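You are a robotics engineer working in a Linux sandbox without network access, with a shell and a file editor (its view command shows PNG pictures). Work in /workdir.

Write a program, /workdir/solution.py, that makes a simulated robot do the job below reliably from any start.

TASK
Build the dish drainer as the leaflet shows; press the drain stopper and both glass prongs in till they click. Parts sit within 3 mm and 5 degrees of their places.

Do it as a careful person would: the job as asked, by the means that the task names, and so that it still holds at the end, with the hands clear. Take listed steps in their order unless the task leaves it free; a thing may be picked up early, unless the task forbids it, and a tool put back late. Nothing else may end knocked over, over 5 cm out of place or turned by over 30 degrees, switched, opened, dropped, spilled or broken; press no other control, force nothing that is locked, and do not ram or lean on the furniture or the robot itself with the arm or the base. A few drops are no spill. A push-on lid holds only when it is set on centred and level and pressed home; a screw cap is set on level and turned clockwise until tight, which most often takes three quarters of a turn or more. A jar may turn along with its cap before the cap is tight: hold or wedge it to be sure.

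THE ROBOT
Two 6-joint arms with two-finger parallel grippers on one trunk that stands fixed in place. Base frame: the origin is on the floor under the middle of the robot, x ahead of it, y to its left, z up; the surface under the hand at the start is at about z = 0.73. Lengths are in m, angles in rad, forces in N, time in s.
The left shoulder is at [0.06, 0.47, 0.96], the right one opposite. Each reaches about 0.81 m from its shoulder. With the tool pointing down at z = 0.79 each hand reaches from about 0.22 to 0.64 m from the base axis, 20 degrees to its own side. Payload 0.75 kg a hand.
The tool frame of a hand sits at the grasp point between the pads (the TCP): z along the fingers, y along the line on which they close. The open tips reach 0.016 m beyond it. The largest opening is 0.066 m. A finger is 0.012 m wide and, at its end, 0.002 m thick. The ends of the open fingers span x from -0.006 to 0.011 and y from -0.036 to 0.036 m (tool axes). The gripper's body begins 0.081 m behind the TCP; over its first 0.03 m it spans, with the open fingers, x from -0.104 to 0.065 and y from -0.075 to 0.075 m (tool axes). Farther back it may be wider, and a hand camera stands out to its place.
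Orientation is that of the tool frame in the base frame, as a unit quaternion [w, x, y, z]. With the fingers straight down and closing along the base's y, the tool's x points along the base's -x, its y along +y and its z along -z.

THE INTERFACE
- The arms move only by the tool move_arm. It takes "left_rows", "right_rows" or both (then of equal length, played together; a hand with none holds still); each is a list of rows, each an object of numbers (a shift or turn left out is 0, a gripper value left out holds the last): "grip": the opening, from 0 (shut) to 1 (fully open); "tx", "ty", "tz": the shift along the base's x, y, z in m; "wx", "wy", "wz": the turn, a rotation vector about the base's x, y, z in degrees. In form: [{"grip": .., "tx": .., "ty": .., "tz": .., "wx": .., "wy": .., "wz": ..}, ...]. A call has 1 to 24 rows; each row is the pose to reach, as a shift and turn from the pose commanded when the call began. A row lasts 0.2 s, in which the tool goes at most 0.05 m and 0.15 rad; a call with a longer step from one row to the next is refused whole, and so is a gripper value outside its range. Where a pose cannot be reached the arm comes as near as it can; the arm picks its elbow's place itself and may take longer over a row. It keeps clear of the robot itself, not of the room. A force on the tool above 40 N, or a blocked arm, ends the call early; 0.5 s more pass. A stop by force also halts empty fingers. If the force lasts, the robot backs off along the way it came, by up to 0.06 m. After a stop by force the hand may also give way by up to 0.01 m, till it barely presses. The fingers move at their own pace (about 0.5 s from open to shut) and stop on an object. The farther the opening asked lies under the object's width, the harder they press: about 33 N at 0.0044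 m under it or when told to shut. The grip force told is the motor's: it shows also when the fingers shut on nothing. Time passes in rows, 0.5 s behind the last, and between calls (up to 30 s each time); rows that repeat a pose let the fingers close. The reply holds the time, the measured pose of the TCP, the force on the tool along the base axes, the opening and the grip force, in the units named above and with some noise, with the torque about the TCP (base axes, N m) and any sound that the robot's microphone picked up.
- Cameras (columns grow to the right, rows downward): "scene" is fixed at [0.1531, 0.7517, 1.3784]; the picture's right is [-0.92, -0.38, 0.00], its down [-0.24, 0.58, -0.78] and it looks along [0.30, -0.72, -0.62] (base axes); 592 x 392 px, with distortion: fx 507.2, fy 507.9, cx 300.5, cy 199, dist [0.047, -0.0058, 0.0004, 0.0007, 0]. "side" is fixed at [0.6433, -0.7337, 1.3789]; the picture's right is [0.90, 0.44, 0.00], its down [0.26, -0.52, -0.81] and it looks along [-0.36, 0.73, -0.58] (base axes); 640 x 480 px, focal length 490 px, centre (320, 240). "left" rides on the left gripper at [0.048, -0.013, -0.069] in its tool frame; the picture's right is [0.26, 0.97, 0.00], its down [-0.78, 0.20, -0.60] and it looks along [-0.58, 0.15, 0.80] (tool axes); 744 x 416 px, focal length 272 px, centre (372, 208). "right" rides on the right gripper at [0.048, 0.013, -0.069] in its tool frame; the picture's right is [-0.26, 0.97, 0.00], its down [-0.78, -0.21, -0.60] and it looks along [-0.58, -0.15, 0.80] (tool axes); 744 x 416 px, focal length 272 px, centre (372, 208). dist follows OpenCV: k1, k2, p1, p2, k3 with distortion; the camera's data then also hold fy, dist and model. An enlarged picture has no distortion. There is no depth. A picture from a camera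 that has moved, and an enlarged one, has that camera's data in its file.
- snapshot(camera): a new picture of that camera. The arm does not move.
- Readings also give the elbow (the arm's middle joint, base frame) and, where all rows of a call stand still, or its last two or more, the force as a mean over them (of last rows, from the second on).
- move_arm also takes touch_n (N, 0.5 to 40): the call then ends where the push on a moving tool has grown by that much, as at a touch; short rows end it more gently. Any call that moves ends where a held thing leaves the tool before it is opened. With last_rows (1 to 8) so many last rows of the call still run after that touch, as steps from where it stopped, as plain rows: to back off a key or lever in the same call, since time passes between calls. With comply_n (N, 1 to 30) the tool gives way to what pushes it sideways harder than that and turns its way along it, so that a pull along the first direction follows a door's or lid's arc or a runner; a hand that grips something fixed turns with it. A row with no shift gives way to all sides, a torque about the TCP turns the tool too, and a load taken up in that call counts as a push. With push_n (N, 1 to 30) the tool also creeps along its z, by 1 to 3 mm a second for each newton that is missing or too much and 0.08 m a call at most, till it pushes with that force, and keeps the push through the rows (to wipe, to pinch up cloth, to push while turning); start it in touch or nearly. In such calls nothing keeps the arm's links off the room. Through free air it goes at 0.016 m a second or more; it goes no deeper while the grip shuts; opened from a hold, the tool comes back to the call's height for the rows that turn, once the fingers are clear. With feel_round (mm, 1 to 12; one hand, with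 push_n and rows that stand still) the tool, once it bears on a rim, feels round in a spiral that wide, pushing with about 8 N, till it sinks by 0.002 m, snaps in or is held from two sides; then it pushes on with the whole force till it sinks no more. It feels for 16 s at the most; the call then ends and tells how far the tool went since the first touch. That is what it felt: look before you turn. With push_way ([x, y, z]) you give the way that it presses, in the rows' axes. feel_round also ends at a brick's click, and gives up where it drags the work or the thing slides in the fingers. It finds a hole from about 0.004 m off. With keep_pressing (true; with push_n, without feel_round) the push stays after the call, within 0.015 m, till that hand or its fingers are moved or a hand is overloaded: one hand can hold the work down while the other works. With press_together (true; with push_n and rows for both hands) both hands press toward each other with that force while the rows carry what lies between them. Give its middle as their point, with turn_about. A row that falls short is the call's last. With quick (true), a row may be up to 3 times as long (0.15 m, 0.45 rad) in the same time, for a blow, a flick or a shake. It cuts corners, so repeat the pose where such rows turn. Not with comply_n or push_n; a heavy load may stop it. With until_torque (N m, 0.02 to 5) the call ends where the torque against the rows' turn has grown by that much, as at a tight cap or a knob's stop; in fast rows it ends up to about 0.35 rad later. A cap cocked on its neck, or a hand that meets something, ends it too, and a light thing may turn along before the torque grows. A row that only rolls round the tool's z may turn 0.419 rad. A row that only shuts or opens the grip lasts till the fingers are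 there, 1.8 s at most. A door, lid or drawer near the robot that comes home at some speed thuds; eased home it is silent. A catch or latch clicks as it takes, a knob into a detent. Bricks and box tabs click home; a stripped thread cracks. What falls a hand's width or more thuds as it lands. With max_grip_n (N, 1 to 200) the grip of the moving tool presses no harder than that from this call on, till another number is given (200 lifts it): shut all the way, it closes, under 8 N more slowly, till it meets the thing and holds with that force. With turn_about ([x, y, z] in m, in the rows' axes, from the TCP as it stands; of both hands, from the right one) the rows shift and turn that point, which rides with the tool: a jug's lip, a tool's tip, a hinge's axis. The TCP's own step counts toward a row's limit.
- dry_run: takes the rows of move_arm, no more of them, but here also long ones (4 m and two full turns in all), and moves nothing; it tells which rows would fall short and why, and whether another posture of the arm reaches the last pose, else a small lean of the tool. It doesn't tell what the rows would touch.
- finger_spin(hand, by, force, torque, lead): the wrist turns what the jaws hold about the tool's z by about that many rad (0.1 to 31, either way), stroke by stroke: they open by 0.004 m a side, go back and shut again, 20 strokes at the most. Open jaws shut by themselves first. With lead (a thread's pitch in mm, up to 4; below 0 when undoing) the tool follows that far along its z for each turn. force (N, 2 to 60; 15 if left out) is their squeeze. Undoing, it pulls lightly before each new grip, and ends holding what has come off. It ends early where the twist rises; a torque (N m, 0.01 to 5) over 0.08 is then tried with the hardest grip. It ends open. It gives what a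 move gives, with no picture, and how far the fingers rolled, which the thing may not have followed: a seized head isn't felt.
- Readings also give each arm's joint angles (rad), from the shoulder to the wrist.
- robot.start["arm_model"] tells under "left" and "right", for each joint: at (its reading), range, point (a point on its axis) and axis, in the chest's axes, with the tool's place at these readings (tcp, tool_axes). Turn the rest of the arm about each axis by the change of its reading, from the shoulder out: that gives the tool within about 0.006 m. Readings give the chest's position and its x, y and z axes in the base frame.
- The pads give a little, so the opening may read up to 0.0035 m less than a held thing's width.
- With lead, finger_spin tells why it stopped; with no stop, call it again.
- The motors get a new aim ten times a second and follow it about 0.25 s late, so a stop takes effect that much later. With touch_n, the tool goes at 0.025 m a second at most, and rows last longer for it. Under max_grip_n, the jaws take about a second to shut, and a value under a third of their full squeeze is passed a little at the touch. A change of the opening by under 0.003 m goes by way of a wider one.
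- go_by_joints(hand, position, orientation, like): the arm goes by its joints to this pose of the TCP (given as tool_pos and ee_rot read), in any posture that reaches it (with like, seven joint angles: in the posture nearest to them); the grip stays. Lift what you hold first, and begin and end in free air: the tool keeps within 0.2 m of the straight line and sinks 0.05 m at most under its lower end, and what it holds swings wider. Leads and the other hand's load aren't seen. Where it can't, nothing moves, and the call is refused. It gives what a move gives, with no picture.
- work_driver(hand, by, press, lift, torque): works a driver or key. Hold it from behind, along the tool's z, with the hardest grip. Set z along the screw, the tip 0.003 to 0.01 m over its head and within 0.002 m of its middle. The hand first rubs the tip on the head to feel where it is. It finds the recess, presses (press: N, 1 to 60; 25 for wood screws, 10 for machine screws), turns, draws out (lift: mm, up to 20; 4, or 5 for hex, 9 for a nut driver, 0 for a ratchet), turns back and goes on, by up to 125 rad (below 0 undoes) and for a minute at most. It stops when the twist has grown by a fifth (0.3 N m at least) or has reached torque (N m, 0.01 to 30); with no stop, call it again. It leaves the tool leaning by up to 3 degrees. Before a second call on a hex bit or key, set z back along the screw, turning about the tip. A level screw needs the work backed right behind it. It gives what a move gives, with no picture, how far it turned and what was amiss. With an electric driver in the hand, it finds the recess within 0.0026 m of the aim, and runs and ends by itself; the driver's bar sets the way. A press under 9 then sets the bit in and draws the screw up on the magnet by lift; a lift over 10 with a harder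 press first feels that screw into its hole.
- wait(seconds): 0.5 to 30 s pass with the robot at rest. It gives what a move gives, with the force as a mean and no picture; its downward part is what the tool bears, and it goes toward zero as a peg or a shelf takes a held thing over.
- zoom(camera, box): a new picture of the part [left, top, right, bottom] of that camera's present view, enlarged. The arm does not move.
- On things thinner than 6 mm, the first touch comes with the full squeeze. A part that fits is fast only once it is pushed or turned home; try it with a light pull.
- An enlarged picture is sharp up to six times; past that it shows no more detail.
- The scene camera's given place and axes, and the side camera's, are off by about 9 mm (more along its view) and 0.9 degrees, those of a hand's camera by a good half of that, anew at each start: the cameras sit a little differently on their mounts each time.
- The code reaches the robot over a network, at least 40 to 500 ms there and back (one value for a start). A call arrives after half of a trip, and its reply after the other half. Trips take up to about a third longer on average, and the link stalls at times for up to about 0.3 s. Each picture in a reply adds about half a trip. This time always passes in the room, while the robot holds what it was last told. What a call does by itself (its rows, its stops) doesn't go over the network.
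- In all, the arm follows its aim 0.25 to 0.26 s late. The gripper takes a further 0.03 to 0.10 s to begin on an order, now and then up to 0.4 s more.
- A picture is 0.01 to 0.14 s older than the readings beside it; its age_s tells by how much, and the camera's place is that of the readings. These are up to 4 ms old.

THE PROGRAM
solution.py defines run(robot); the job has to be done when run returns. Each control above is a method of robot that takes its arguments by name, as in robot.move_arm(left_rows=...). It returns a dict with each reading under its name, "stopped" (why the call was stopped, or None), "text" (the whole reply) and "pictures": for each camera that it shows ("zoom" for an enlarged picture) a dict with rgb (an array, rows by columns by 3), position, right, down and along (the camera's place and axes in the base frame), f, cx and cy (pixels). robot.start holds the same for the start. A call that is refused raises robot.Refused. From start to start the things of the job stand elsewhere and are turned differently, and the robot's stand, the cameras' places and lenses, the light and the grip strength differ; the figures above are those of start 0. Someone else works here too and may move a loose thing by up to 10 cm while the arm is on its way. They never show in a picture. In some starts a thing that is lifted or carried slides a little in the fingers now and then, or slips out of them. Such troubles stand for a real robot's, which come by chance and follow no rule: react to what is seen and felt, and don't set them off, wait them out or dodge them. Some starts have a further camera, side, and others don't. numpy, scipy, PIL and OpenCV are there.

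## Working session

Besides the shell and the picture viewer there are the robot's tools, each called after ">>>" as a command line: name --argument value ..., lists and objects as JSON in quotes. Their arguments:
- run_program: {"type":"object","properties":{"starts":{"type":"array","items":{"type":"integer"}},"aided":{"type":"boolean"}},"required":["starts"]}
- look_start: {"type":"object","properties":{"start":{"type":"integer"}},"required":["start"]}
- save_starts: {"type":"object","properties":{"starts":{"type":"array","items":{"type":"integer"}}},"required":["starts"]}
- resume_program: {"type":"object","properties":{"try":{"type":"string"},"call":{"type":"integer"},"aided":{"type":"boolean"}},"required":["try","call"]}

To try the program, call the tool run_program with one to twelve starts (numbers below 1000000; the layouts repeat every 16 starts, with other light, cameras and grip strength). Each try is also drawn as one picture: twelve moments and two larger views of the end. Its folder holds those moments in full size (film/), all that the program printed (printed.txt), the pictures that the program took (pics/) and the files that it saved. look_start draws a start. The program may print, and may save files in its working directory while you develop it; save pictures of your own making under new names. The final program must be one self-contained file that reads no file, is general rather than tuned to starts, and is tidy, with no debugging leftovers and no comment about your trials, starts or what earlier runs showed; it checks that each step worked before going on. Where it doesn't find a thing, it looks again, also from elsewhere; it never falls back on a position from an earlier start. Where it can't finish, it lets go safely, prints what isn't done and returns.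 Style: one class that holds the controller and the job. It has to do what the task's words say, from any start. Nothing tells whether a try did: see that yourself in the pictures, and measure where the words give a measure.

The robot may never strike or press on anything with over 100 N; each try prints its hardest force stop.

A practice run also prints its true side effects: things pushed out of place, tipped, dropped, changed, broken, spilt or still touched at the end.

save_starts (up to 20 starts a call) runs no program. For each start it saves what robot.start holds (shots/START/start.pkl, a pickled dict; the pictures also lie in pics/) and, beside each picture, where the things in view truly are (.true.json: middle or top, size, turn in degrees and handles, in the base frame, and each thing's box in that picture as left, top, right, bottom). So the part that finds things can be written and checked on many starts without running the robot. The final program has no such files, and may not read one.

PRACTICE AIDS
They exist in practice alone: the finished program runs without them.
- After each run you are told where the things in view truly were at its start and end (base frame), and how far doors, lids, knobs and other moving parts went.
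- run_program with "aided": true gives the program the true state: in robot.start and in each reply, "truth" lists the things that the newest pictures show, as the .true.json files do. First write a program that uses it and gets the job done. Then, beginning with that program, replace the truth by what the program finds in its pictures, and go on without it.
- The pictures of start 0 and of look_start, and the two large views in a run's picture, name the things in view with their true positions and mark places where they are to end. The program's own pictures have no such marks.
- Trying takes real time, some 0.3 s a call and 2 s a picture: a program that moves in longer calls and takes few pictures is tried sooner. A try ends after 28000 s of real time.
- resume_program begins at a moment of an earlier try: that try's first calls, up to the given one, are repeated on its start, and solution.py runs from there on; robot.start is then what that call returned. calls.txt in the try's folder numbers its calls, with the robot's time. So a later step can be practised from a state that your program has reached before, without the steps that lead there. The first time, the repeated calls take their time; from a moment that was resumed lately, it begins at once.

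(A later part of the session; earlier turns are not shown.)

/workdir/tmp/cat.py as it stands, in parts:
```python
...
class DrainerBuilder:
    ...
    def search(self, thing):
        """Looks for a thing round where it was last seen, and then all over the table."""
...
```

>>> run_program --starts '[428,429,430,431,432,433,434,435,436,437,438,439]'

```text
start 428: the program ran to its end; ended at 862 s after 623 calls; force stops 0; side effects: none; picture: runs/042_start428/film.png
truly, at the start (base frame, m): drainer base middle [0.474, -0.095, 0.742], turned -92.0 degrees; drainer rail middle [0.303, 0.167, 0.741], turned -103.0 degrees; drainer rail middle [0.325, -0.089, 0.741], turned -86.0 degrees; plate hoop middle [0.496, 0.3, 0.789], turned -112.0 degrees; plate hoop middle [0.481, 0.264, 0.789], turned -112.0 degrees; plate hoop middle [0.466, 0.229, 0.789], turned -112.0 degrees; plate hoop middle [0.452, 0.194, 0.789], turned -112.0 degrees; plate hoop middle [0.437, 0.159, 0.789], turned -112.0 degrees; cutlery cup middle [0.431, -0.313, 0.775], turned -94.0 degrees; cup divider middle [0.447, -0.404, 0.792], turned -55.0 degrees; glass prong middle [0.564, -0.309, 0.793], turned 90.0 degrees; glass prong middle [0.564, -0.361, 0.793], turned 90.0 degrees; drain stopper middle [0.371, -0.373, 0.743], turned 84.0 degrees; hoop holder middle [0.466, 0.229, 0.752], turned -112.0 degrees; divider rack middle [0.447, -0.404, 0.75], turned -55.0 degrees; prong holder middle [0.564, -0.335, 0.74], turned -90.0 degrees
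truly, at the end (base frame, m): drainer base middle [0.383, -0.07, 0.742], turned -92.0 degrees; drainer rail middle [0.329, -0.021, 0.749], turned 88.0 degrees; drainer rail middle [0.439, -0.024, 0.749], turned 88.0 degrees; plate hoop middle [0.383, -0.055, 0.789], turned 88.0 degrees; plate hoop middle [0.381, -0.087, 0.789], turned -91.0 degrees; plate hoop middle [0.386, 0.009, 0.789], turned -92.0 degrees; plate hoop middle [0.387, 0.041, 0.789], turned -92.0 degrees; plate hoop middle [0.385, -0.023, 0.789], turned -92.0 degrees; cutlery cup middle [0.422, -0.183, 0.783], turned -92.0 degrees; cup divider middle [0.422, -0.183, 0.794], turned 88.0 degrees; glass prong middle [0.346, -0.152, 0.797], turned 117.0 degrees; glass prong middle [0.344, -0.202, 0.797], turned 148.0 degrees; drain stopper middle [0.305, -0.176, 0.754], turned 80.0 degrees; divider rack middle [0.449, -0.404, 0.75], turned -55.0 degrees; prong holder middle [0.565, -0.335, 0.74], turned -91.0 degrees; hoop holder middle [0.463, 0.23, 0.752], turned -112.0 degrees

start 429: the program ran to its end; ended at 908 s after 625 calls; force stops 0; side effects: none; picture: runs/042_start429/film.png
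truly, at the start (base frame, m): drainer base middle [0.543, -0.07, 0.742], turned -90.0 degrees; drainer rail middle [0.369, -0.004, 0.741], turned -115.0 degrees; drainer rail middle [0.366, -0.306, 0.741], turned 91.0 degrees; plate hoop middle [0.567, 0.336, 0.789], turned -98.0 degrees; plate hoop middle [0.561, 0.299, 0.789], turned -98.0 degrees; plate hoop middle [0.556, 0.261, 0.789], turned -98.0 degrees; plate hoop middle [0.551, 0.223, 0.789], turned -98.0 degrees; plate hoop middle [0.546, 0.186, 0.789], turned -98.0 degrees; cutlery cup middle [0.595, -0.423, 0.775], turned -75.0 degrees; cup divider middle [0.481, -0.313, 0.792], turned -63.0 degrees; glass prong middle [0.597, -0.284, 0.793], turned 88.0 degrees; glass prong middle [0.595, -0.336, 0.793], turned 88.0 degrees; drain stopper middle [0.423, -0.495, 0.743], turned -177.0 degrees; hoop holder middle [0.556, 0.261, 0.752], turned -98.0 degrees; divider rack middle [0.481, -0.313, 0.75], turned -63.0 degrees
truly, at the end (base frame, m): drainer base middle [0.436, -0.028, 0.742], turned -88.0 degrees; drainer rail middle [0.49, 0.021, 0.749], turned -88.0 degrees; drainer rail middle [0.38, 0.017, 0.749], turned -88.0 degrees; plate hoop middle [0.432, 0.083, 0.789], turned -88.0 degrees; plate hoop middle [0.434, 0.051, 0.789], turned -87.0 degrees; plate hoop middle [0.434, 0.019, 0.789], turned -88.0 degrees; plate hoop middle [0.438, -0.045, 0.789], turned 92.0 degrees; plate hoop middle [0.436, -0.013, 0.789], turned -88.0 degrees; cutlery cup middle [0.484, -0.139, 0.783], turned -88.0 degrees; cup divider middle [0.483, -0.14, 0.794], turned 92.0 degrees; glass prong middle [0.405, -0.113, 0.797], turned 90.0 degrees; glass prong middle [0.407, -0.163, 0.797], turned 91.0 degrees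; drain stopper middle [0.366, -0.14, 0.754], turned -159.0 degrees; divider rack middle [0.48, -0.313, 0.75], turned -64.0 degrees; hoop holder middle [0.557, 0.261, 0.752], turned -97.0 degrees; prong holder middle [0.595, -0.31, 0.74], turned -93.0 degrees

start 430: the program ran to its end; ended at 1031 s after 634 calls; force stops 0; side effects: none; picture: runs/042_start430/film.png
truly, at the start (base frame, m): drainer base middle [0.427, -0.129, 0.742], turned 90.0 degrees; drainer rail middle [0.248, 0.086, 0.741], turned -82.0 degrees; drainer rail middle [0.269, -0.189, 0.741], turned -97.0 degrees; plate hoop middle [0.418, 0.282, 0.789], turned -60.0 degrees; plate hoop middle [0.437, 0.249, 0.789], turned -60.0 degrees; plate hoop middle [0.455, 0.216, 0.789], turned -60.0 degrees; plate hoop middle [0.474, 0.183, 0.789], turned -60.0 degrees; plate hoop middle [0.493, 0.15, 0.789], turned -60.0 degrees; cutlery cup middle [0.542, -0.487, 0.775], turned 139.0 degrees; cup divider middle [0.261, -0.358, 0.792], turned -121.0 degrees; glass prong middle [0.527, -0.337, 0.793], turned 90.0 degrees; glass prong middle [0.527, -0.389, 0.793], turned 90.0 degrees; drain stopper middle [0.404, -0.453, 0.743], turned 169.0 degrees; prong holder middle [0.527, -0.363, 0.74], turned -90.0 degrees; leaflet middle [0.671, -0.142, 0.863], turned -91.0 degrees; divider rack middle [0.261, -0.358, 0.75], turned -121.0 degrees
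truly, at the end (base frame, m): drainer base middle [0.332, -0.091, 0.742], turned 90.0 degrees; drainer rail middle [0.387, -0.138, 0.749], turned -90.0 degrees; drainer rail middle [0.277, -0.138, 0.749], turned -90.0 degrees; plate hoop middle [0.332, -0.138, 0.789], turned 90.0 degrees; plate hoop middle [0.331, -0.202, 0.789], turned 91.0 degrees; plate hoop middle [0.331, -0.17, 0.789], turned -90.0 degrees; plate hoop middle [0.332, -0.106, 0.789], turned -90.0 degrees; plate hoop middle [0.332, -0.074, 0.789], turned -90.0 degrees; cutlery cup middle [0.288, 0.022, 0.783], turned 90.0 degrees; cup divider middle [0.288, 0.022, 0.794], turned -90.0 degrees; glass prong middle [0.367, 0.043, 0.797], turned 119.0 degrees; glass prong middle [0.367, -0.007, 0.797], turned 149.0 degrees; drain stopper middle [0.407, 0.018, 0.754], turned 146.0 degrees; divider rack middle [0.262, -0.358, 0.75], turned -121.0 degrees; short mould wall middle [0.402, 0.635, 0.767], turned -90.0 degrees; prong holder middle [0.526, -0.362, 0.74], turned -90.0 degrees

start 431: the program ran to its end; ended at 804 s after 608 calls; force stops 0; side effects: none; picture: runs/042_start431/film.png
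truly, at the start (base frame, m): drainer base middle [0.452, 0.084, 0.742], turned -92.0 degrees; drainer rail middle [0.224, 0.269, 0.741], turned 86.0 degrees; drainer rail middle [0.213, -0.151, 0.741], turned 90.0 degrees; plate hoop middle [0.335, 0.473, 0.789], turned -77.0 degrees; plate hoop middle [0.343, 0.436, 0.789], turned -77.0 degrees; plate hoop middle [0.352, 0.399, 0.789], turned -77.0 degrees; plate hoop middle [0.36, 0.362, 0.789], turned -77.0 degrees; plate hoop middle [0.368, 0.324, 0.789], turned -77.0 degrees; cutlery cup middle [0.3, -0.148, 0.775], turned -62.0 degrees; cup divider middle [0.437, -0.257, 0.792], turned -57.0 degrees; glass prong middle [0.542, -0.173, 0.793], turned 86.0 degrees; glass prong middle [0.538, -0.225, 0.793], turned 86.0 degrees; drain stopper middle [0.409, -0.18, 0.743], turned 121.0 degrees; hoop holder middle [0.352, 0.399, 0.752], turned -77.0 degrees; divider rack middle [0.437, -0.257, 0.75], turned -57.0 degrees; prong holder middle [0.54, -0.199, 0.74], turned -94.0 degrees
truly, at the end (base frame, m): drainer base middle [0.359, 0.067, 0.742], turned -89.0 degrees; drainer rail middle [0.304, 0.113, 0.749], turned 91.0 degrees; drainer rail middle [0.413, 0.115, 0.749], turned -89.0 degrees; plate hoop middle [0.358, 0.178, 0.789], turned -89.0 degrees; plate hoop middle [0.358, 0.146, 0.789], turned -89.0 degrees; plate hoop middle [0.358, 0.114, 0.789], turned -89.0 degrees; plate hoop middle [0.359, 0.082, 0.789], turned -88.0 degrees; plate hoop middle [0.359, 0.05, 0.789], turned -89.0 degrees; cutlery cup middle [0.404, -0.045, 0.783], turned -89.0 degrees; cup divider middle [0.404, -0.045, 0.794], turned 91.0 degrees; glass prong middle [0.327, -0.067, 0.797], turned 121.0 degrees; glass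 prong middle [0.326, -0.017, 0.797], turned 118.0 degrees; drain stopper middle [0.287, -0.043, 0.754], turned 99.0 degrees; hoop holder middle [0.352, 0.398, 0.752], turned -77.0 degrees; divider rack middle [0.437, -0.256, 0.75], turned -57.0 degrees; prong holder middle [0.538, -0.199, 0.74], turned -95.0 degrees
Setback: the hoop slipped out of the fingers

start 432: the program ran to its end; ended at 749 s after 582 calls; force stops 0; side effects: none; picture: runs/042_start432/film.png
truly, at the start (base frame, m): drainer base middle [0.494, -0.008, 0.742], turned -89.0 degrees; drainer rail middle [0.273, 0.077, 0.741], turned -92.0 degrees; drainer rail middle [0.328, -0.156, 0.741], turned -76.0 degrees; plate hoop middle [0.434, 0.403, 0.789], turned -82.0 degrees; plate hoop middle [0.439, 0.365, 0.789], turned -82.0 degrees; plate hoop middle [0.444, 0.327, 0.789], turned -82.0 degrees; plate hoop middle [0.449, 0.29, 0.789], turned -82.0 degrees; plate hoop middle [0.454, 0.252, 0.789], turned -82.0 degrees; cutlery cup middle [0.439, -0.251, 0.775], turned -87.0 degrees; cup divider middle [0.412, -0.374, 0.792], turned -81.0 degrees; glass prong middle [0.618, -0.279, 0.793], turned 99.0 degrees; glass prong middle [0.626, -0.331, 0.793], turned 99.0 degrees; drain stopper middle [0.308, -0.292, 0.743], turned -37.0 degrees; hoop holder middle [0.444, 0.327, 0.752], turned -82.0 degrees; divider rack middle [0.412, -0.374, 0.75], turned -81.0 degrees; leaflet middle [0.727, -0.001, 0.863], turned -91.0 degrees
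truly, at the end (base frame, m): drainer base middle [0.411, 0.039, 0.742], turned -89.0 degrees; drainer rail middle [0.354, 0.085, 0.749], turned -89.0 degrees; drainer rail middle [0.464, 0.088, 0.749], turned -89.0 degrees; plate hoop middle [0.408, 0.15, 0.789], turned -88.0 degrees; plate hoop middle [0.408, 0.118, 0.789], turned -88.0 degrees; plate hoop middle [0.41, 0.086, 0.789], turned -88.0 degrees; plate hoop middle [0.41, 0.054, 0.789], turned -88.0 degrees; plate hoop middle [0.411, 0.023, 0.789], turned -88.0 degrees; cutlery cup middle [0.457, -0.072, 0.783], turned -89.0 degrees; cup divider middle [0.456, -0.073, 0.794], turned -89.0 degrees; glass prong middle [0.38, -0.095, 0.797], turned 151.0 degrees; glass prong middle [0.379, -0.045, 0.797], turned 151.0 degrees; drain stopper middle [0.339, -0.071, 0.754], turned -71.0 degrees; divider rack middle [0.412, -0.374, 0.75], turned -81.0 degrees; hoop holder middle [0.444, 0.328, 0.752], turned -82.0 degrees; prong holder middle [0.621, -0.304, 0.74], turned -83.0 degrees

start 433: the program ran to its end; ended at 862 s after 576 calls; force stops 0; side effects: none; picture: runs/042_start433/film.png
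truly, at the start (base frame, m): drainer base middle [0.544, 0.037, 0.742], turned -87.0 degrees; drainer rail middle [0.353, 0.18, 0.741], turned -98.0 degrees; drainer rail middle [0.368, -0.046, 0.741], turned -107.0 degrees; plate hoop middle [0.604, 0.45, 0.789], turned -84.0 degrees; plate hoop middle [0.608, 0.412, 0.789], turned -84.0 degrees; plate hoop middle [0.612, 0.374, 0.789], turned -84.0 degrees; plate hoop middle [0.615, 0.337, 0.789], turned -84.0 degrees; plate hoop middle [0.619, 0.299, 0.789], turned -84.0 degrees; cutlery cup middle [0.502, -0.194, 0.775], turned 3.0 degrees; cup divider middle [0.418, -0.216, 0.792], turned -75.0 degrees; glass prong middle [0.619, -0.219, 0.793], turned 89.0 degrees; glass prong middle [0.618, -0.271, 0.793], turned 89.0 degrees; drain stopper middle [0.357, -0.304, 0.743], turned -127.0 degrees; hoop holder middle [0.612, 0.374, 0.752], turned -84.0 degrees; divider rack middle [0.418, -0.216, 0.75], turned -75.0 degrees; prong holder middle [0.619, -0.245, 0.74], turned -91.0 degrees
truly, at the end (base frame, m): drainer base middle [0.451, 0.06, 0.742], turned -85.0 degrees; drainer rail middle [0.392, 0.101, 0.749], turned -85.0 degrees; drainer rail middle [0.501, 0.111, 0.749], turned -85.0 degrees; plate hoop middle [0.441, 0.17, 0.789], turned -85.0 degrees; plate hoop middle [0.444, 0.138, 0.789], turned -85.0 degrees; plate hoop middle [0.447, 0.106, 0.789], turned -85.0 degrees; plate hoop middle [0.449, 0.075, 0.789], turned -85.0 degrees; plate hoop middle [0.451, 0.042, 0.789], turned -84.0 degrees; cutlery cup middle [0.504, -0.049, 0.783], turned -85.0 degrees; cup divider middle [0.504, -0.049, 0.794], turned 95.0 degrees; glass prong middle [0.424, -0.027, 0.797], turned 125.0 degrees;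 glass prong middle [0.428, -0.077, 0.797], turned 95.0 degrees; drain stopper middle [0.386, -0.055, 0.754], turned -58.0 degrees; divider rack middle [0.415, -0.217, 0.75], turned -75.0 degrees; hoop holder middle [0.61, 0.374, 0.752], turned -84.0 degrees; prong holder middle [0.619, -0.245, 0.74], turned -91.0 degrees
Setback: the stopper is not where it was

start 434: the program ran to its end; ended at 791 s after 597 calls; force stops 0; side effects: none; picture: runs/042_start434/film.png
truly, at the start (base frame, m): drainer base middle [0.539, -0.027, 0.742], turned -91.0 degrees; drainer rail middle [0.377, 0.106, 0.741], turned -102.0 degrees; drainer rail middle [0.399, -0.14, 0.741], turned -88.0 degrees; plate hoop middle [0.502, 0.349, 0.789], turned -63.0 degrees; plate hoop middle [0.519, 0.315, 0.789], turned -63.0 degrees; plate hoop middle [0.537, 0.281, 0.789], turned -63.0 degrees; plate hoop middle [0.554, 0.248, 0.789], turned -63.0 degrees; plate hoop middle [0.571, 0.214, 0.789], turned -63.0 degrees; cutlery cup middle [0.405, -0.325, 0.775], turned 10.0 degrees; cup divider middle [0.506, -0.375, 0.792], turned -97.0 degrees; glass prong middle [0.579, -0.29, 0.793], turned 112.0 degrees; glass prong middle [0.598, -0.339, 0.793], turned 112.0 degrees; drain stopper middle [0.448, -0.231, 0.743], turned -65.0 degrees; hoop holder middle [0.537, 0.281, 0.752], turned -63.0 degrees; divider rack middle [0.506, -0.375, 0.75], turned -97.0 degrees; prong holder middle [0.588, -0.315, 0.74], turned -68.0 degrees
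truly, at the end (base frame, m): drainer base middle [0.436, -0.028, 0.742], turned -88.0 degrees; drainer rail middle [0.38, 0.017, 0.749], turned -88.0 degrees; drainer rail middle [0.49, 0.02, 0.749], turned 92.0 degrees; plate hoop middle [0.434, 0.018, 0.789], turned -88.0 degrees; plate hoop middle [0.436, -0.046, 0.789], turned -87.0 degrees; plate hoop middle [0.432, 0.083, 0.789], turned -88.0 degrees; plate hoop middle [0.433, 0.05, 0.789], turned -88.0 degrees; plate hoop middle [0.436, -0.013, 0.789], turned -88.0 degrees; cutlery cup middle [0.482, -0.14, 0.783], turned -88.0 degrees; cup divider middle [0.483, -0.139, 0.794], turned -89.0 degrees; glass prong middle [0.406, -0.163, 0.797], turned 121.0 degrees; glass prong middle [0.404, -0.113, 0.797], turned 121.0 degrees; drain stopper middle [0.365, -0.139, 0.754], turned -58.0 degrees; divider rack middle [0.504, -0.375, 0.75], turned -97.0 degrees; hoop holder middle [0.538, 0.28, 0.752], turned -63.0 degrees; prong holder middle [0.585, -0.316, 0.74], turned -67.0 degrees

start 435: the program ran to its end; ended at 733 s after 562 calls; force stops 0; side effects: none; picture: runs/042_start435/film.png
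truly, at the start (base frame, m): drainer base middle [0.546, 0.113, 0.742], turned -90.0 degrees; drainer rail middle [0.342, 0.202, 0.741], turned -79.0 degrees; drainer rail middle [0.384, -0.064, 0.741], turned -91.0 degrees; plate hoop middle [0.504, 0.502, 0.789], turned -80.0 degrees; plate hoop middle [0.511, 0.465, 0.789], turned -80.0 degrees; plate hoop middle [0.517, 0.427, 0.789], turned -80.0 degrees; plate hoop middle [0.524, 0.39, 0.789], turned -80.0 degrees; plate hoop middle [0.531, 0.352, 0.789], turned -80.0 degrees; cutlery cup middle [0.476, -0.144, 0.775], turned -93.0 degrees; cup divider middle [0.606, -0.297, 0.792], turned -65.0 degrees; glass prong middle [0.582, -0.097, 0.793], turned 86.0 degrees; glass prong middle [0.579, -0.149, 0.793], turned 86.0 degrees; drain stopper middle [0.356, 0.068, 0.743], turned -63.0 degrees; rice roll middle [0.551, -0.815, 0.753], turned -90.0 degrees; omelette slice middle [0.469, -0.88, 0.75], turned -90.0 degrees; prep board middle [0.476, -0.875, 0.734], turned -90.0 degrees
truly, at the end (base frame, m): drainer base middle [0.454, 0.104, 0.742], turned -90.0 degrees; drainer rail middle [0.399, 0.15, 0.749], turned -89.0 degrees; drainer rail middle [0.509, 0.151, 0.749], turned -89.0 degrees; plate hoop middle [0.453, 0.215, 0.789], turned -89.0 degrees; plate hoop middle [0.453, 0.183, 0.789], turned -89.0 degrees; plate hoop middle [0.454, 0.151, 0.789], turned -89.0 degrees; plate hoop middle [0.453, 0.119, 0.789], turned -89.0 degrees; plate hoop middle [0.455, 0.087, 0.789], turned -89.0 degrees; cutlery cup middle [0.498, -0.008, 0.783], turned -89.0 degrees; cup divider middle [0.498, -0.008, 0.794], turned 91.0 degrees; glass prong middle [0.421, -0.031, 0.797], turned 150.0 degrees;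 glass prong middle [0.421, 0.019, 0.797], turned 121.0 degrees; drain stopper middle [0.381, -0.006, 0.754], turned -63.0 degrees; hoop holder middle [0.513, 0.428, 0.752], turned -79.0 degrees; divider rack middle [0.603, -0.298, 0.75], turned -65.0 degrees

start 436: the program ran to its end; ended at 804 s after 582 calls; force stops 0; side effects: none; picture: runs/042_start436/film.png
truly, at the start (base frame, m): drainer base middle [0.536, 0.055, 0.742], turned -85.0 degrees; drainer rail middle [0.37, 0.335, 0.741], turned -70.0 degrees; drainer rail middle [0.359, -0.008, 0.741], turned -80.0 degrees; plate hoop middle [0.568, 0.433, 0.789], turned -86.0 degrees; plate hoop middle [0.57, 0.395, 0.789], turned -86.0 degrees; plate hoop middle [0.572, 0.357, 0.789], turned -86.0 degrees; plate hoop middle [0.575, 0.319, 0.789], turned -86.0 degrees; plate hoop middle [0.577, 0.281, 0.789], turned -86.0 degrees; cutlery cup middle [0.482, -0.206, 0.775], turned -108.0 degrees; cup divider middle [0.369, -0.18, 0.792], turned -80.0 degrees; glass prong middle [0.599, -0.208, 0.793], turned 87.0 degrees; glass prong middle [0.596, -0.26, 0.793], turned 87.0 degrees; drain stopper middle [0.705, -0.34, 0.743], turned -32.0 degrees; rice roll middle [0.551, -0.865, 0.753], turned -90.0 degrees; omelette slice middle [0.469, -0.93, 0.75], turned -90.0 degrees; prep board middle [0.476, -0.925, 0.734], turned -90.0 degrees
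truly, at the end (base frame, m): drainer base middle [0.445, 0.063, 0.742], turned -84.0 degrees; drainer rail middle [0.494, 0.116, 0.749], turned 96.0 degrees; drainer rail middle [0.385, 0.103, 0.749], turned -84.0 degrees; plate hoop middle [0.432, 0.173, 0.789], turned -83.0 degrees; plate hoop middle [0.436, 0.141, 0.789], turned -83.0 degrees; plate hoop middle [0.44, 0.11, 0.789], turned -83.0 degrees; plate hoop middle [0.443, 0.078, 0.789], turned -83.0 degrees; plate hoop middle [0.447, 0.047, 0.789], turned -83.0 degrees; cutlery cup middle [0.501, -0.044, 0.783], turned -84.0 degrees; cup divider middle [0.501, -0.044, 0.794], turned 96.0 degrees; glass prong middle [0.421, -0.024, 0.797], turned 126.0 degrees; glass prong middle [0.426, -0.074, 0.797], turned 96.0 degrees; drain stopper middle [0.384, -0.054, 0.754], turned -34.0 degrees; hoop holder middle [0.569, 0.359, 0.752], turned -86.0 degrees; divider rack middle [0.368, -0.18, 0.75], turned -80.0 degrees; prong holder middle [0.595, -0.236, 0.74], turned -95.0 degrees

start 437: the program ran to its end; ended at 817 s after 547 calls; force stops 0; side effects: none; picture: runs/042_start437/film.png
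truly, at the start (base frame, m): drainer base middle [0.458, -0.071, 0.742], turned -88.0 degrees; drainer rail middle [0.271, 0.098, 0.741], turned 116.0 degrees; drainer rail middle [0.271, -0.167, 0.741], turned -109.0 degrees; plate hoop middle [0.495, 0.345, 0.789], turned -71.0 degrees; plate hoop middle [0.507, 0.309, 0.789], turned -71.0 degrees; plate hoop middle [0.52, 0.273, 0.789], turned -71.0 degrees; plate hoop middle [0.532, 0.237, 0.789], turned -71.0 degrees; plate hoop middle [0.545, 0.201, 0.789], turned -71.0 degrees; cutlery cup middle [0.294, -0.419, 0.775], turned -78.0 degrees; cup divider middle [0.285, -0.318, 0.792], turned -96.0 degrees; glass prong middle [0.549, -0.337, 0.793], turned 62.0 degrees; glass prong middle [0.524, -0.383, 0.793], turned 62.0 degrees; drain stopper middle [0.412, -0.439, 0.743], turned -85.0 degrees; divider rack middle [0.285, -0.318, 0.75], turned -96.0 degrees; hoop holder middle [0.52, 0.273, 0.752], turned -71.0 degrees; prong holder middle [0.537, -0.36, 0.74], turned -118.0 degrees
truly, at the end (base frame, m): drainer base middle [0.369, 0.012, 0.742], turned -91.0 degrees; drainer rail middle [0.424, 0.058, 0.749], turned 89.0 degrees; drainer rail middle [0.314, 0.06, 0.749], turned -91.0 degrees; plate hoop middle [0.37, 0.123, 0.789], turned -91.0 degrees; plate hoop middle [0.37, 0.091, 0.789], turned -91.0 degrees; plate hoop middle [0.37, 0.059, 0.789], turned -91.0 degrees; plate hoop middle [0.369, 0.027, 0.789], turned -91.0 degrees; plate hoop middle [0.368, -0.004, 0.789], turned -90.0 degrees; cutlery cup middle [0.41, -0.101, 0.783], turned -91.0 degrees; cup divider middle [0.41, -0.102, 0.794], turned -91.0 degrees; glass prong middle [0.332, -0.121, 0.797], turned 119.0 degrees; glass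 prong middle [0.333, -0.071, 0.797], turned 119.0 degrees; drain stopper middle [0.292, -0.095, 0.754], turned -48.0 degrees; divider rack middle [0.284, -0.318, 0.75], turned -95.0 degrees; prong holder middle [0.536, -0.36, 0.74], turned -119.0 degrees; hoop holder middle [0.518, 0.273, 0.752], turned -71.0 degrees

start 438: the program ran to its end; ended at 777 s after 555 calls; force stops 0; side effects: none; picture: runs/042_start438/film.png
truly, at the start (base frame, m): drainer base middle [0.42, -0.047, 0.742], turned -89.0 degrees; drainer rail middle [0.269, 0.088, 0.741], turned 89.0 degrees; drainer rail middle [0.263, -0.155, 0.741], turned -84.0 degrees; plate hoop middle [0.481, 0.342, 0.789], turned -107.0 degrees; plate hoop middle [0.47, 0.306, 0.789], turned -107.0 degrees; plate hoop middle [0.459, 0.269, 0.789], turned -107.0 degrees; plate hoop middle [0.449, 0.233, 0.789], turned -107.0 degrees; plate hoop middle [0.438, 0.196, 0.789], turned -107.0 degrees; cutlery cup middle [0.307, -0.379, 0.775], turned 8.0 degrees; cup divider middle [0.435, -0.37, 0.792], turned -85.0 degrees; glass prong middle [0.522, -0.333, 0.793], turned 87.0 degrees; glass prong middle [0.519, -0.385, 0.793], turned 87.0 degrees; drain stopper middle [0.235, -0.287, 0.743], turned -136.0 degrees; hoop holder middle [0.459, 0.269, 0.752], turned -107.0 degrees
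truly, at the end (base frame, m): drainer base middle [0.339, -0.007, 0.742], turned -90.0 degrees; drainer rail middle [0.284, 0.04, 0.749], turned 90.0 degrees; drainer rail middle [0.394, 0.04, 0.749], turned 90.0 degrees; plate hoop middle [0.34, 0.104, 0.789], turned -90.0 degrees; plate hoop middle [0.339, 0.072, 0.789], turned -90.0 degrees; plate hoop middle [0.34, 0.04, 0.789], turned -90.0 degrees; plate hoop middle [0.338, 0.008, 0.789], turned -90.0 degrees; plate hoop middle [0.339, -0.023, 0.789], turned -89.0 degrees; cutlery cup middle [0.382, -0.12, 0.783], turned -90.0 degrees; cup divider middle [0.382, -0.119, 0.794], turned -90.0 degrees; glass prong middle [0.305, -0.091, 0.797], turned 119.0 degrees; glass prong middle [0.304, -0.141, 0.797], turned 149.0 degrees; drain stopper middle [0.265, -0.116, 0.754], turned -109.0 degrees; divider rack middle [0.435, -0.37, 0.75], turned -85.0 degrees; prong holder middle [0.519, -0.359, 0.74], turned -93.0 degrees; hoop holder middle [0.459, 0.268, 0.752], turned -106.0 degrees

start 439: the program ran to its end; ended at 799 s after 602 calls; force stops 0; side effects: none; picture: runs/042_start439/film.png
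truly, at the start (base frame, m): drainer base middle [0.471, -0.08, 0.742], turned -93.0 degrees; drainer rail middle [0.364, 0.214, 0.741], turned 108.0 degrees; drainer rail middle [0.287, 0.059, 0.741], turned -89.0 degrees; plate hoop middle [0.538, 0.351, 0.789], turned -98.0 degrees; plate hoop middle [0.533, 0.313, 0.789], turned -98.0 degrees; plate hoop middle [0.527, 0.275, 0.789], turned -98.0 degrees; plate hoop middle [0.522, 0.238, 0.789], turned -98.0 degrees; plate hoop middle [0.517, 0.2, 0.789], turned -98.0 degrees; cutlery cup middle [0.299, -0.235, 0.775], turned -175.0 degrees; cup divider middle [0.479, -0.449, 0.792], turned -65.0 degrees; glass prong middle [0.566, -0.293, 0.793], turned 95.0 degrees; glass prong middle [0.571, -0.345, 0.793], turned 95.0 degrees; drain stopper middle [0.32, -0.125, 0.743], turned -153.0 degrees; prong holder middle [0.568, -0.319, 0.74], turned -85.0 degrees; hoop holder middle [0.527, 0.275, 0.752], turned -98.0 degrees; divider rack middle [0.479, -0.449, 0.75], turned -65.0 degrees
truly, at the end (base frame, m): drainer base middle [0.377, 0.001, 0.742], turned -90.0 degrees; drainer rail middle [0.322, 0.048, 0.749], turned -90.0 degrees; drainer rail middle [0.432, 0.048, 0.749], turned -90.0 degrees; plate hoop middle [0.377, 0.048, 0.789], turned -90.0 degrees; plate hoop middle [0.377, 0.112, 0.789], turned -90.0 degrees; plate hoop middle [0.377, 0.08, 0.789], turned -90.0 degrees; plate hoop middle [0.377, 0.016, 0.789], turned -90.0 degrees; plate hoop middle [0.377, -0.016, 0.789], turned -89.0 degrees; cutlery cup middle [0.42, -0.112, 0.783], turned 90.0 degrees; cup divider middle [0.42, -0.112, 0.794], turned 90.0 degrees; glass prong middle [0.343, -0.133, 0.797], turned 150.0 degrees; glass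 prong middle [0.343, -0.083, 0.797], turned 150.0 degrees; drain stopper middle [0.303, -0.108, 0.754], turned -148.0 degrees; divider rack middle [0.48, -0.449, 0.75], turned -65.0 degrees; hoop holder middle [0.523, 0.277, 0.752], turned -97.0 degrees; prong holder middle [0.568, -0.319, 0.74], turned -85.0 degrees
```

```bash
cd /workdir; ls runs/042_start428; for d in runs/042_start*; do echo "== $d stuck $(grep -c STUCK $d/log.txt) reviews $(grep -c REVIEW $d/log.txt) clicks $(grep -c 'click\|snap' $d/log.txt) pass $(grep -c PASS $d/log.txt)"; grep "FAILED\|UNSEEN\|TAKEOUT\|!! [^N]\|reach" $d/log.txt | cut -c1-160; grep TOPS $d/log.txt | tail -1; done; python3 - <<'E'
import re,glob
for f in sorted(glob.glob('/workdir/runs/042_start*/log.txt')):
    for l in open(f):
        if '  held' in l:
            fs=re.findall(r'(\w\w)(\w):(\d\.\d\d)/(\d+)',l)
            m=re.search(r'inhand \[(.*?)\]\[(.*?)\]',l); a=[abs(float(x)) for x in (m[1]+' '+m[2]).split()]
            if max(a)>2.5 or any(float(s)<0.42 and int(n)>60 for _,_,s,n in fs): print(f[18:-8],l.strip()[:260])
E
```

```text
calls.txt
film
film.png
log.pkl
log.txt
pics
printed.txt
solution.py
== runs/042_start428 stuck 0 reviews 1 clicks 3 pass 3
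619 849s TOPS [-0.3 -0.1 0.0 0.1 0.1] [0.2 -0.9] [0.4 0.4 0.3 -0.1 0.7]
== runs/042_start429 stuck 0 reviews 2 clicks 3 pass 1
622 897s TOPS [-0.4 -0.7 -0.3 -0.2 0.1] [0.1 -1.1] [0.6 1.1 0.1 0.5 0.6]
== runs/042_start430 stuck 0 reviews 1 clicks 3 pass 4
632 1021s TOPS [-0.5 0.0 -0.3 -0.2 0.0] [-0.1 -0.8] [0.9 0.3 0.7 0.4 0.8]
== runs/042_start431 stuck 0 reviews 2 clicks 3 pass 0
218 317s   !! stopped in row 9 (left hand): the held thing left the tool; the commanded pose is now the measured one None []
218 317s FAILED the hoop slipped out of the fingers
605 791s TOPS [-0.7 -0.2 0.2 0.3 0.3] [-0.1 -0.9] [0.3 0.3 0.2 0.8 -0.2]
== runs/042_start432 stuck 0 reviews 2 clicks 3 pass 0
580 739s TOPS [-0.4 -0.1 -0.1 -0.0 0.0] [-0.0 -0.8] [0.3 0.6 0.4 0.6 1.4]
== runs/042_start433 stuck 0 reviews 1 clicks 3 pass 0
32 60s FAILED the stopper is not where it was
574 853s TOPS [-0.6 -0.4 -0.1 -0.1 0.4] [-0.3 -1.5] [0.6 0.2 0.2 0.5 1.0]
== runs/042_start434 stuck 0 reviews 2 clicks 3 pass 0
594 778s TOPS [-0.1 -0.1 0.1 0.2 0.2] [0.0 -1.0] [0.3 0.3 0.3 0.6 1.5]
== runs/042_start435 stuck 0 reviews 1 clicks 3 pass 0
560 723s TOPS [-0.7 -0.5 -0.4 -0.3 -0.2] [-0.2 -0.6] [0.4 0.3 0.3 0.0 0.8]
== runs/042_start436 stuck 0 reviews 1 clicks 3 pass 0
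578 792s TOPS [-0.2 -0.2 -0.1 0.1 -2.4] [0.1 -1.1] [-0.0 0.3 0.2 0.2 0.7]
== runs/042_start437 stuck 0 reviews 1 clicks 3 pass 0
545 807s TOPS [-0.7 -0.4 -0.3 -0.2 -1.9] [-0.1 -1.5] [0.4 0.1 0.5 0.4 1.0]
== runs/042_start438 stuck 0 reviews 1 clicks 3 pass 0
552 766s TOPS [-0.6 -0.5 -0.3 -0.2 -2.4] [0.0 -0.9] [0.2 0.5 0.3 0.4 0.9]
== runs/042_start439 stuck 0 reviews 3 clicks 3 pass 0
599 787s TOPS [-0.6 -0.2 -0.3 -0.2 -0.2] [-0.4 -1.0] [0.2 0.3 0.6 0.2 1.0]
start429 78 133s   held [-10.3 -3.9 125.4][-2.1 3.2 0.3] rah:0.81/376 raf:0.67/264 inhand [-0.8 -0.1 3.1][0.1 -0.1 -0.0]
start429 196 327s   held [-1.3 9.5 141.5][1.1 -0.3 0.4] hof:0.77/116 hoh:0.83/247 inhand [1.2 0.5 3.3][-0.4 0.6 -0.4]
start429 239 380s   held [-1.3 10.9 138.6][1.4 -1.3 -0.1] hof:0.81/119 hoh:0.81/233 inhand [0.5 0.5 5.9][-0.3 -0.3 -0.0]
start429 434 641s   held  cuh:0.53/333 cuh:0.53/333 cuh:0.54/333 cuh:0.51/331 cuh:0.38/339 cuh:0.37/341 inhand [-0.3 0.8 -0.4][-0.5 -0.1 0.3]
start429 477 700s   held [-8.0 -7.4 135.0][-0.6 2.8 -0.3] dih:0.81/185 dif:0.87/233 inhand [-0.3 -0.9 3.6][0.5 -0.3 -0.0]
start429 531 770s   held [4.9 -2.7 153.9][-0.7 -0.9 -0.0] prh:0.56/196 prf:0.43/147 prf:0.45/146 prh:0.55/198 prh:0.57/200 prf:0.44/146 prf:0.45/145 prh:0.57/200 prh:0.29/202 prf:0.11/218 prf:0.10/218 prh:0.30/204 inhand [0.4 -0.2 -0.7][0.1 0.0 -0.1]
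start429 569 821s   held [6.0 0.1 151.8][-0.3 -1.0 -0.4] prh:0.65/230 prf:0.49/157 prf:0.50/155 prh:0.63/232 prh:0.65/230 prf:0.48/156 prf:0.49/153 prh:0.64/229 prh:0.63/230 prf:0.49/157 prf:0.08/199 prh:0.64/230 inhand [-0.0 0.0 -0.4][0.0 -0.1 0.1]
start430 110 183s   held  rah:0.85/257 inhand [-0.8 1.1 -1.8][-4.3 -0.1 1.6]
start430 371 634s   held [2.4 -1.8 32.3][0.1 -1.8 0.5] hoh:0.71/169 hoo:0.77/215 inhand [-3.3 -0.3 -0.7][0.2 -1.9 -0.2]
start430 483 815s   held [-0.4 -0.8 24.7][0.2 -0.9 0.2] cuh:0.61/314 cuo:0.31/90 cuo:0.64/89 cuh:0.59/314 inhand [-1.4 -0.6 0.3][0.4 -0.8 -0.1]
start431 72 104s   held  raf:0.83/369 inhand [0.9 -2.1 -4.6][7.8 0.4 -0.1]
start431 138 207s   held [-20.0 -24.5 180.4][-7.4 -0.1 1.1] rah:0.85/165 raf:0.74/228 inhand [-2.9 0.2 4.0][-1.7 -4.0 -0.7]
start431 180 276s   held [2.1 1.6 136.4][0.3 0.8 0.3] hof:0.74/130 hoh:0.85/246 inhand [1.1 -0.7 2.9][0.4 0.8 -0.1]
start431 426 577s   held [-6.8 -12.4 132.7][-0.3 -0.0 0.5] cuh:0.58/314 cuf:0.63/86 cuf:0.64/85 cuh:0.59/314 cuh:0.58/314 cuf:0.63/87 cuf:0.63/85 cuh:0.59/317 cuh:0.58/314 cuf:0.63/87 cuf:0.65/84 cuh:0.58/316 inhand [0.3 0.0 4.8][-0.1 -0.1 0.1]
start433 339 525s   held [-0.7 1.6 29.2][0.0 0.3 0.2] hof:0.68/134 hoo:0.67/237 inhand [1.8 0.6 6.6][-0.4 0.4 -0.2]
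start435 118 173s   held  raf:0.71/189 inhand [0.9 -0.1 -3.6][0.4 0.7 -0.4]
start436 35 61s   held  sth:0.51/203 sth:0.51/203 sth:0.51/204 sth:0.51/204 sth:0.39/188 sth:0.39/188 inhand [-0.7 -0.3 -0.4][0.7 -0.3 -0.5]
start436 133 203s   held [-11.3 9.0 132.8][1.8 2.5 -0.5] raf:0.83/386 rah:0.25/235 rah:0.80/237 raf:0.79/377 inhand [-0.7 0.0 0.9][0.4 -0.3 0.0]
start436 547 757s   held [-18.8 -24.6 198.2][0.7 0.4 -0.5] prh:0.65/240 prf:0.41/132 prf:0.42/135 prh:0.65/240 prh:0.65/240 prf:0.41/132 prf:0.41/118 prh:0.65/240 prh:0.64/240 prf:0.41/132 prf:0.40/119 prh:0.64/240 inhand [0.1 -0.1 -0.1][0.0 0.1 0.0]
start437 394 598s   held [-0.4 -0.4 24.7][-0.0 -0.9 0.0] cuh:0.56/340 cuo:0.61/146 cuo:0.63/141 cuh:0.56/339 cuh:0.53/339 cuo:0.61/139 cuo:0.71/138 cuh:0.17/334 cuh:0.53/339 cuo:0.58/139 cuo:0.70/140 cuh:0.14/328 inhand [-1.0 -0.1 -0.1][0.0 -0.7 -0.1]
start437 478 717s   held [3.9 -0.4 144.6][0.1 0.1 -0.4] prh:0.58/230 prf:0.59/159 prf:0.57/163 prh:0.58/230 prh:0.58/230 prf:0.59/159 prf:0.46/173 prh:0.28/196 prh:0.58/230 prf:0.59/159 prf:0.43/170 prh:0.58/230 inhand [0.3 -0.1 -0.2][0.0 0.1 0.0]
start437 517 770s   held [4.1 1.5 150.4][1.2 0.4 -0.0] prh:0.61/220 prf:0.53/159 prf:0.50/160 prh:0.61/221 prh:0.61/220 prf:0.52/159 prf:0.18/191 prh:0.61/220 prh:0.60/220 prf:0.52/159 prf:0.16/193 prh:0.60/220 inhand [0.1 0.0 -0.3][-0.0 0.0 0.0]
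start438 113 166s   held  rah:0.77/381 inhand [1.6 0.7 -2.9][-1.6 0.6 -1.0]
start438 124 186s   held [1.4 -0.8 23.1][0.2 -1.0 -0.3] rah:0.74/383 rao:0.84/370 inhand [-1.3 0.2 3.1][-0.7 0.4 -0.2]
start438 397 560s   held [-0.3 -2.0 21.9][-0.4 0.1 -0.0] cuh:0.54/349 cuo:0.64/139 cuo:0.76/137 cuh:0.43/346 cuh:0.55/349 cuo:0.65/139 cuo:0.74/139 cuh:0.29/355 cuh:0.54/354 cuo:0.66/140 cuo:0.76/137 cuh:0.34/348 inhand [0.4 0.1 -0.1][-0.1 0.2 -0.0]
start438 402 565s   held [0.8 -0.6 17.1][-0.4 -0.4 0.1] cuh:0.55/348 cuo:0.64/142 cuo:0.69/143 cuh:0.54/345 cuh:0.56/348 cuo:0.65/143 cuo:0.71/143 cuh:0.36/350 cuh:0.54/352 cuo:0.66/140 cuo:0.70/145 cuh:0.28/347 inhand [-0.3 -0.6 0.1][0.4 -0.2 0.0]
start439 402 534s   held [-2.5 -0.9 23.1][0.1 0.2 -0.1] cuh:0.58/338 cuo:0.65/138 cuo:0.74/139 cuh:0.35/332 cuh:0.58/338 cuo:0.65/139 cuo:0.74/138 cuh:0.38/332 cuh:0.57/337 cuo:0.62/141 cuo:0.72/137 cuh:0.39/334 inhand [0.1 0.1 0.0][-0.1 0.0 0.0]
start439 524 685s   held [2.2 1.1 152.1][1.0 0.6 -0.1] prh:0.58/218 prf:0.56/165 prf:0.54/165 prh:0.59/220 prh:0.58/218 prf:0.57/166 prf:0.25/187 prh:0.58/218 prh:0.59/220 prf:0.57/166 prf:0.24/188 prh:0.59/220 inhand [0.2 0.0 -0.3][-0.0 0.0 0.1]
```

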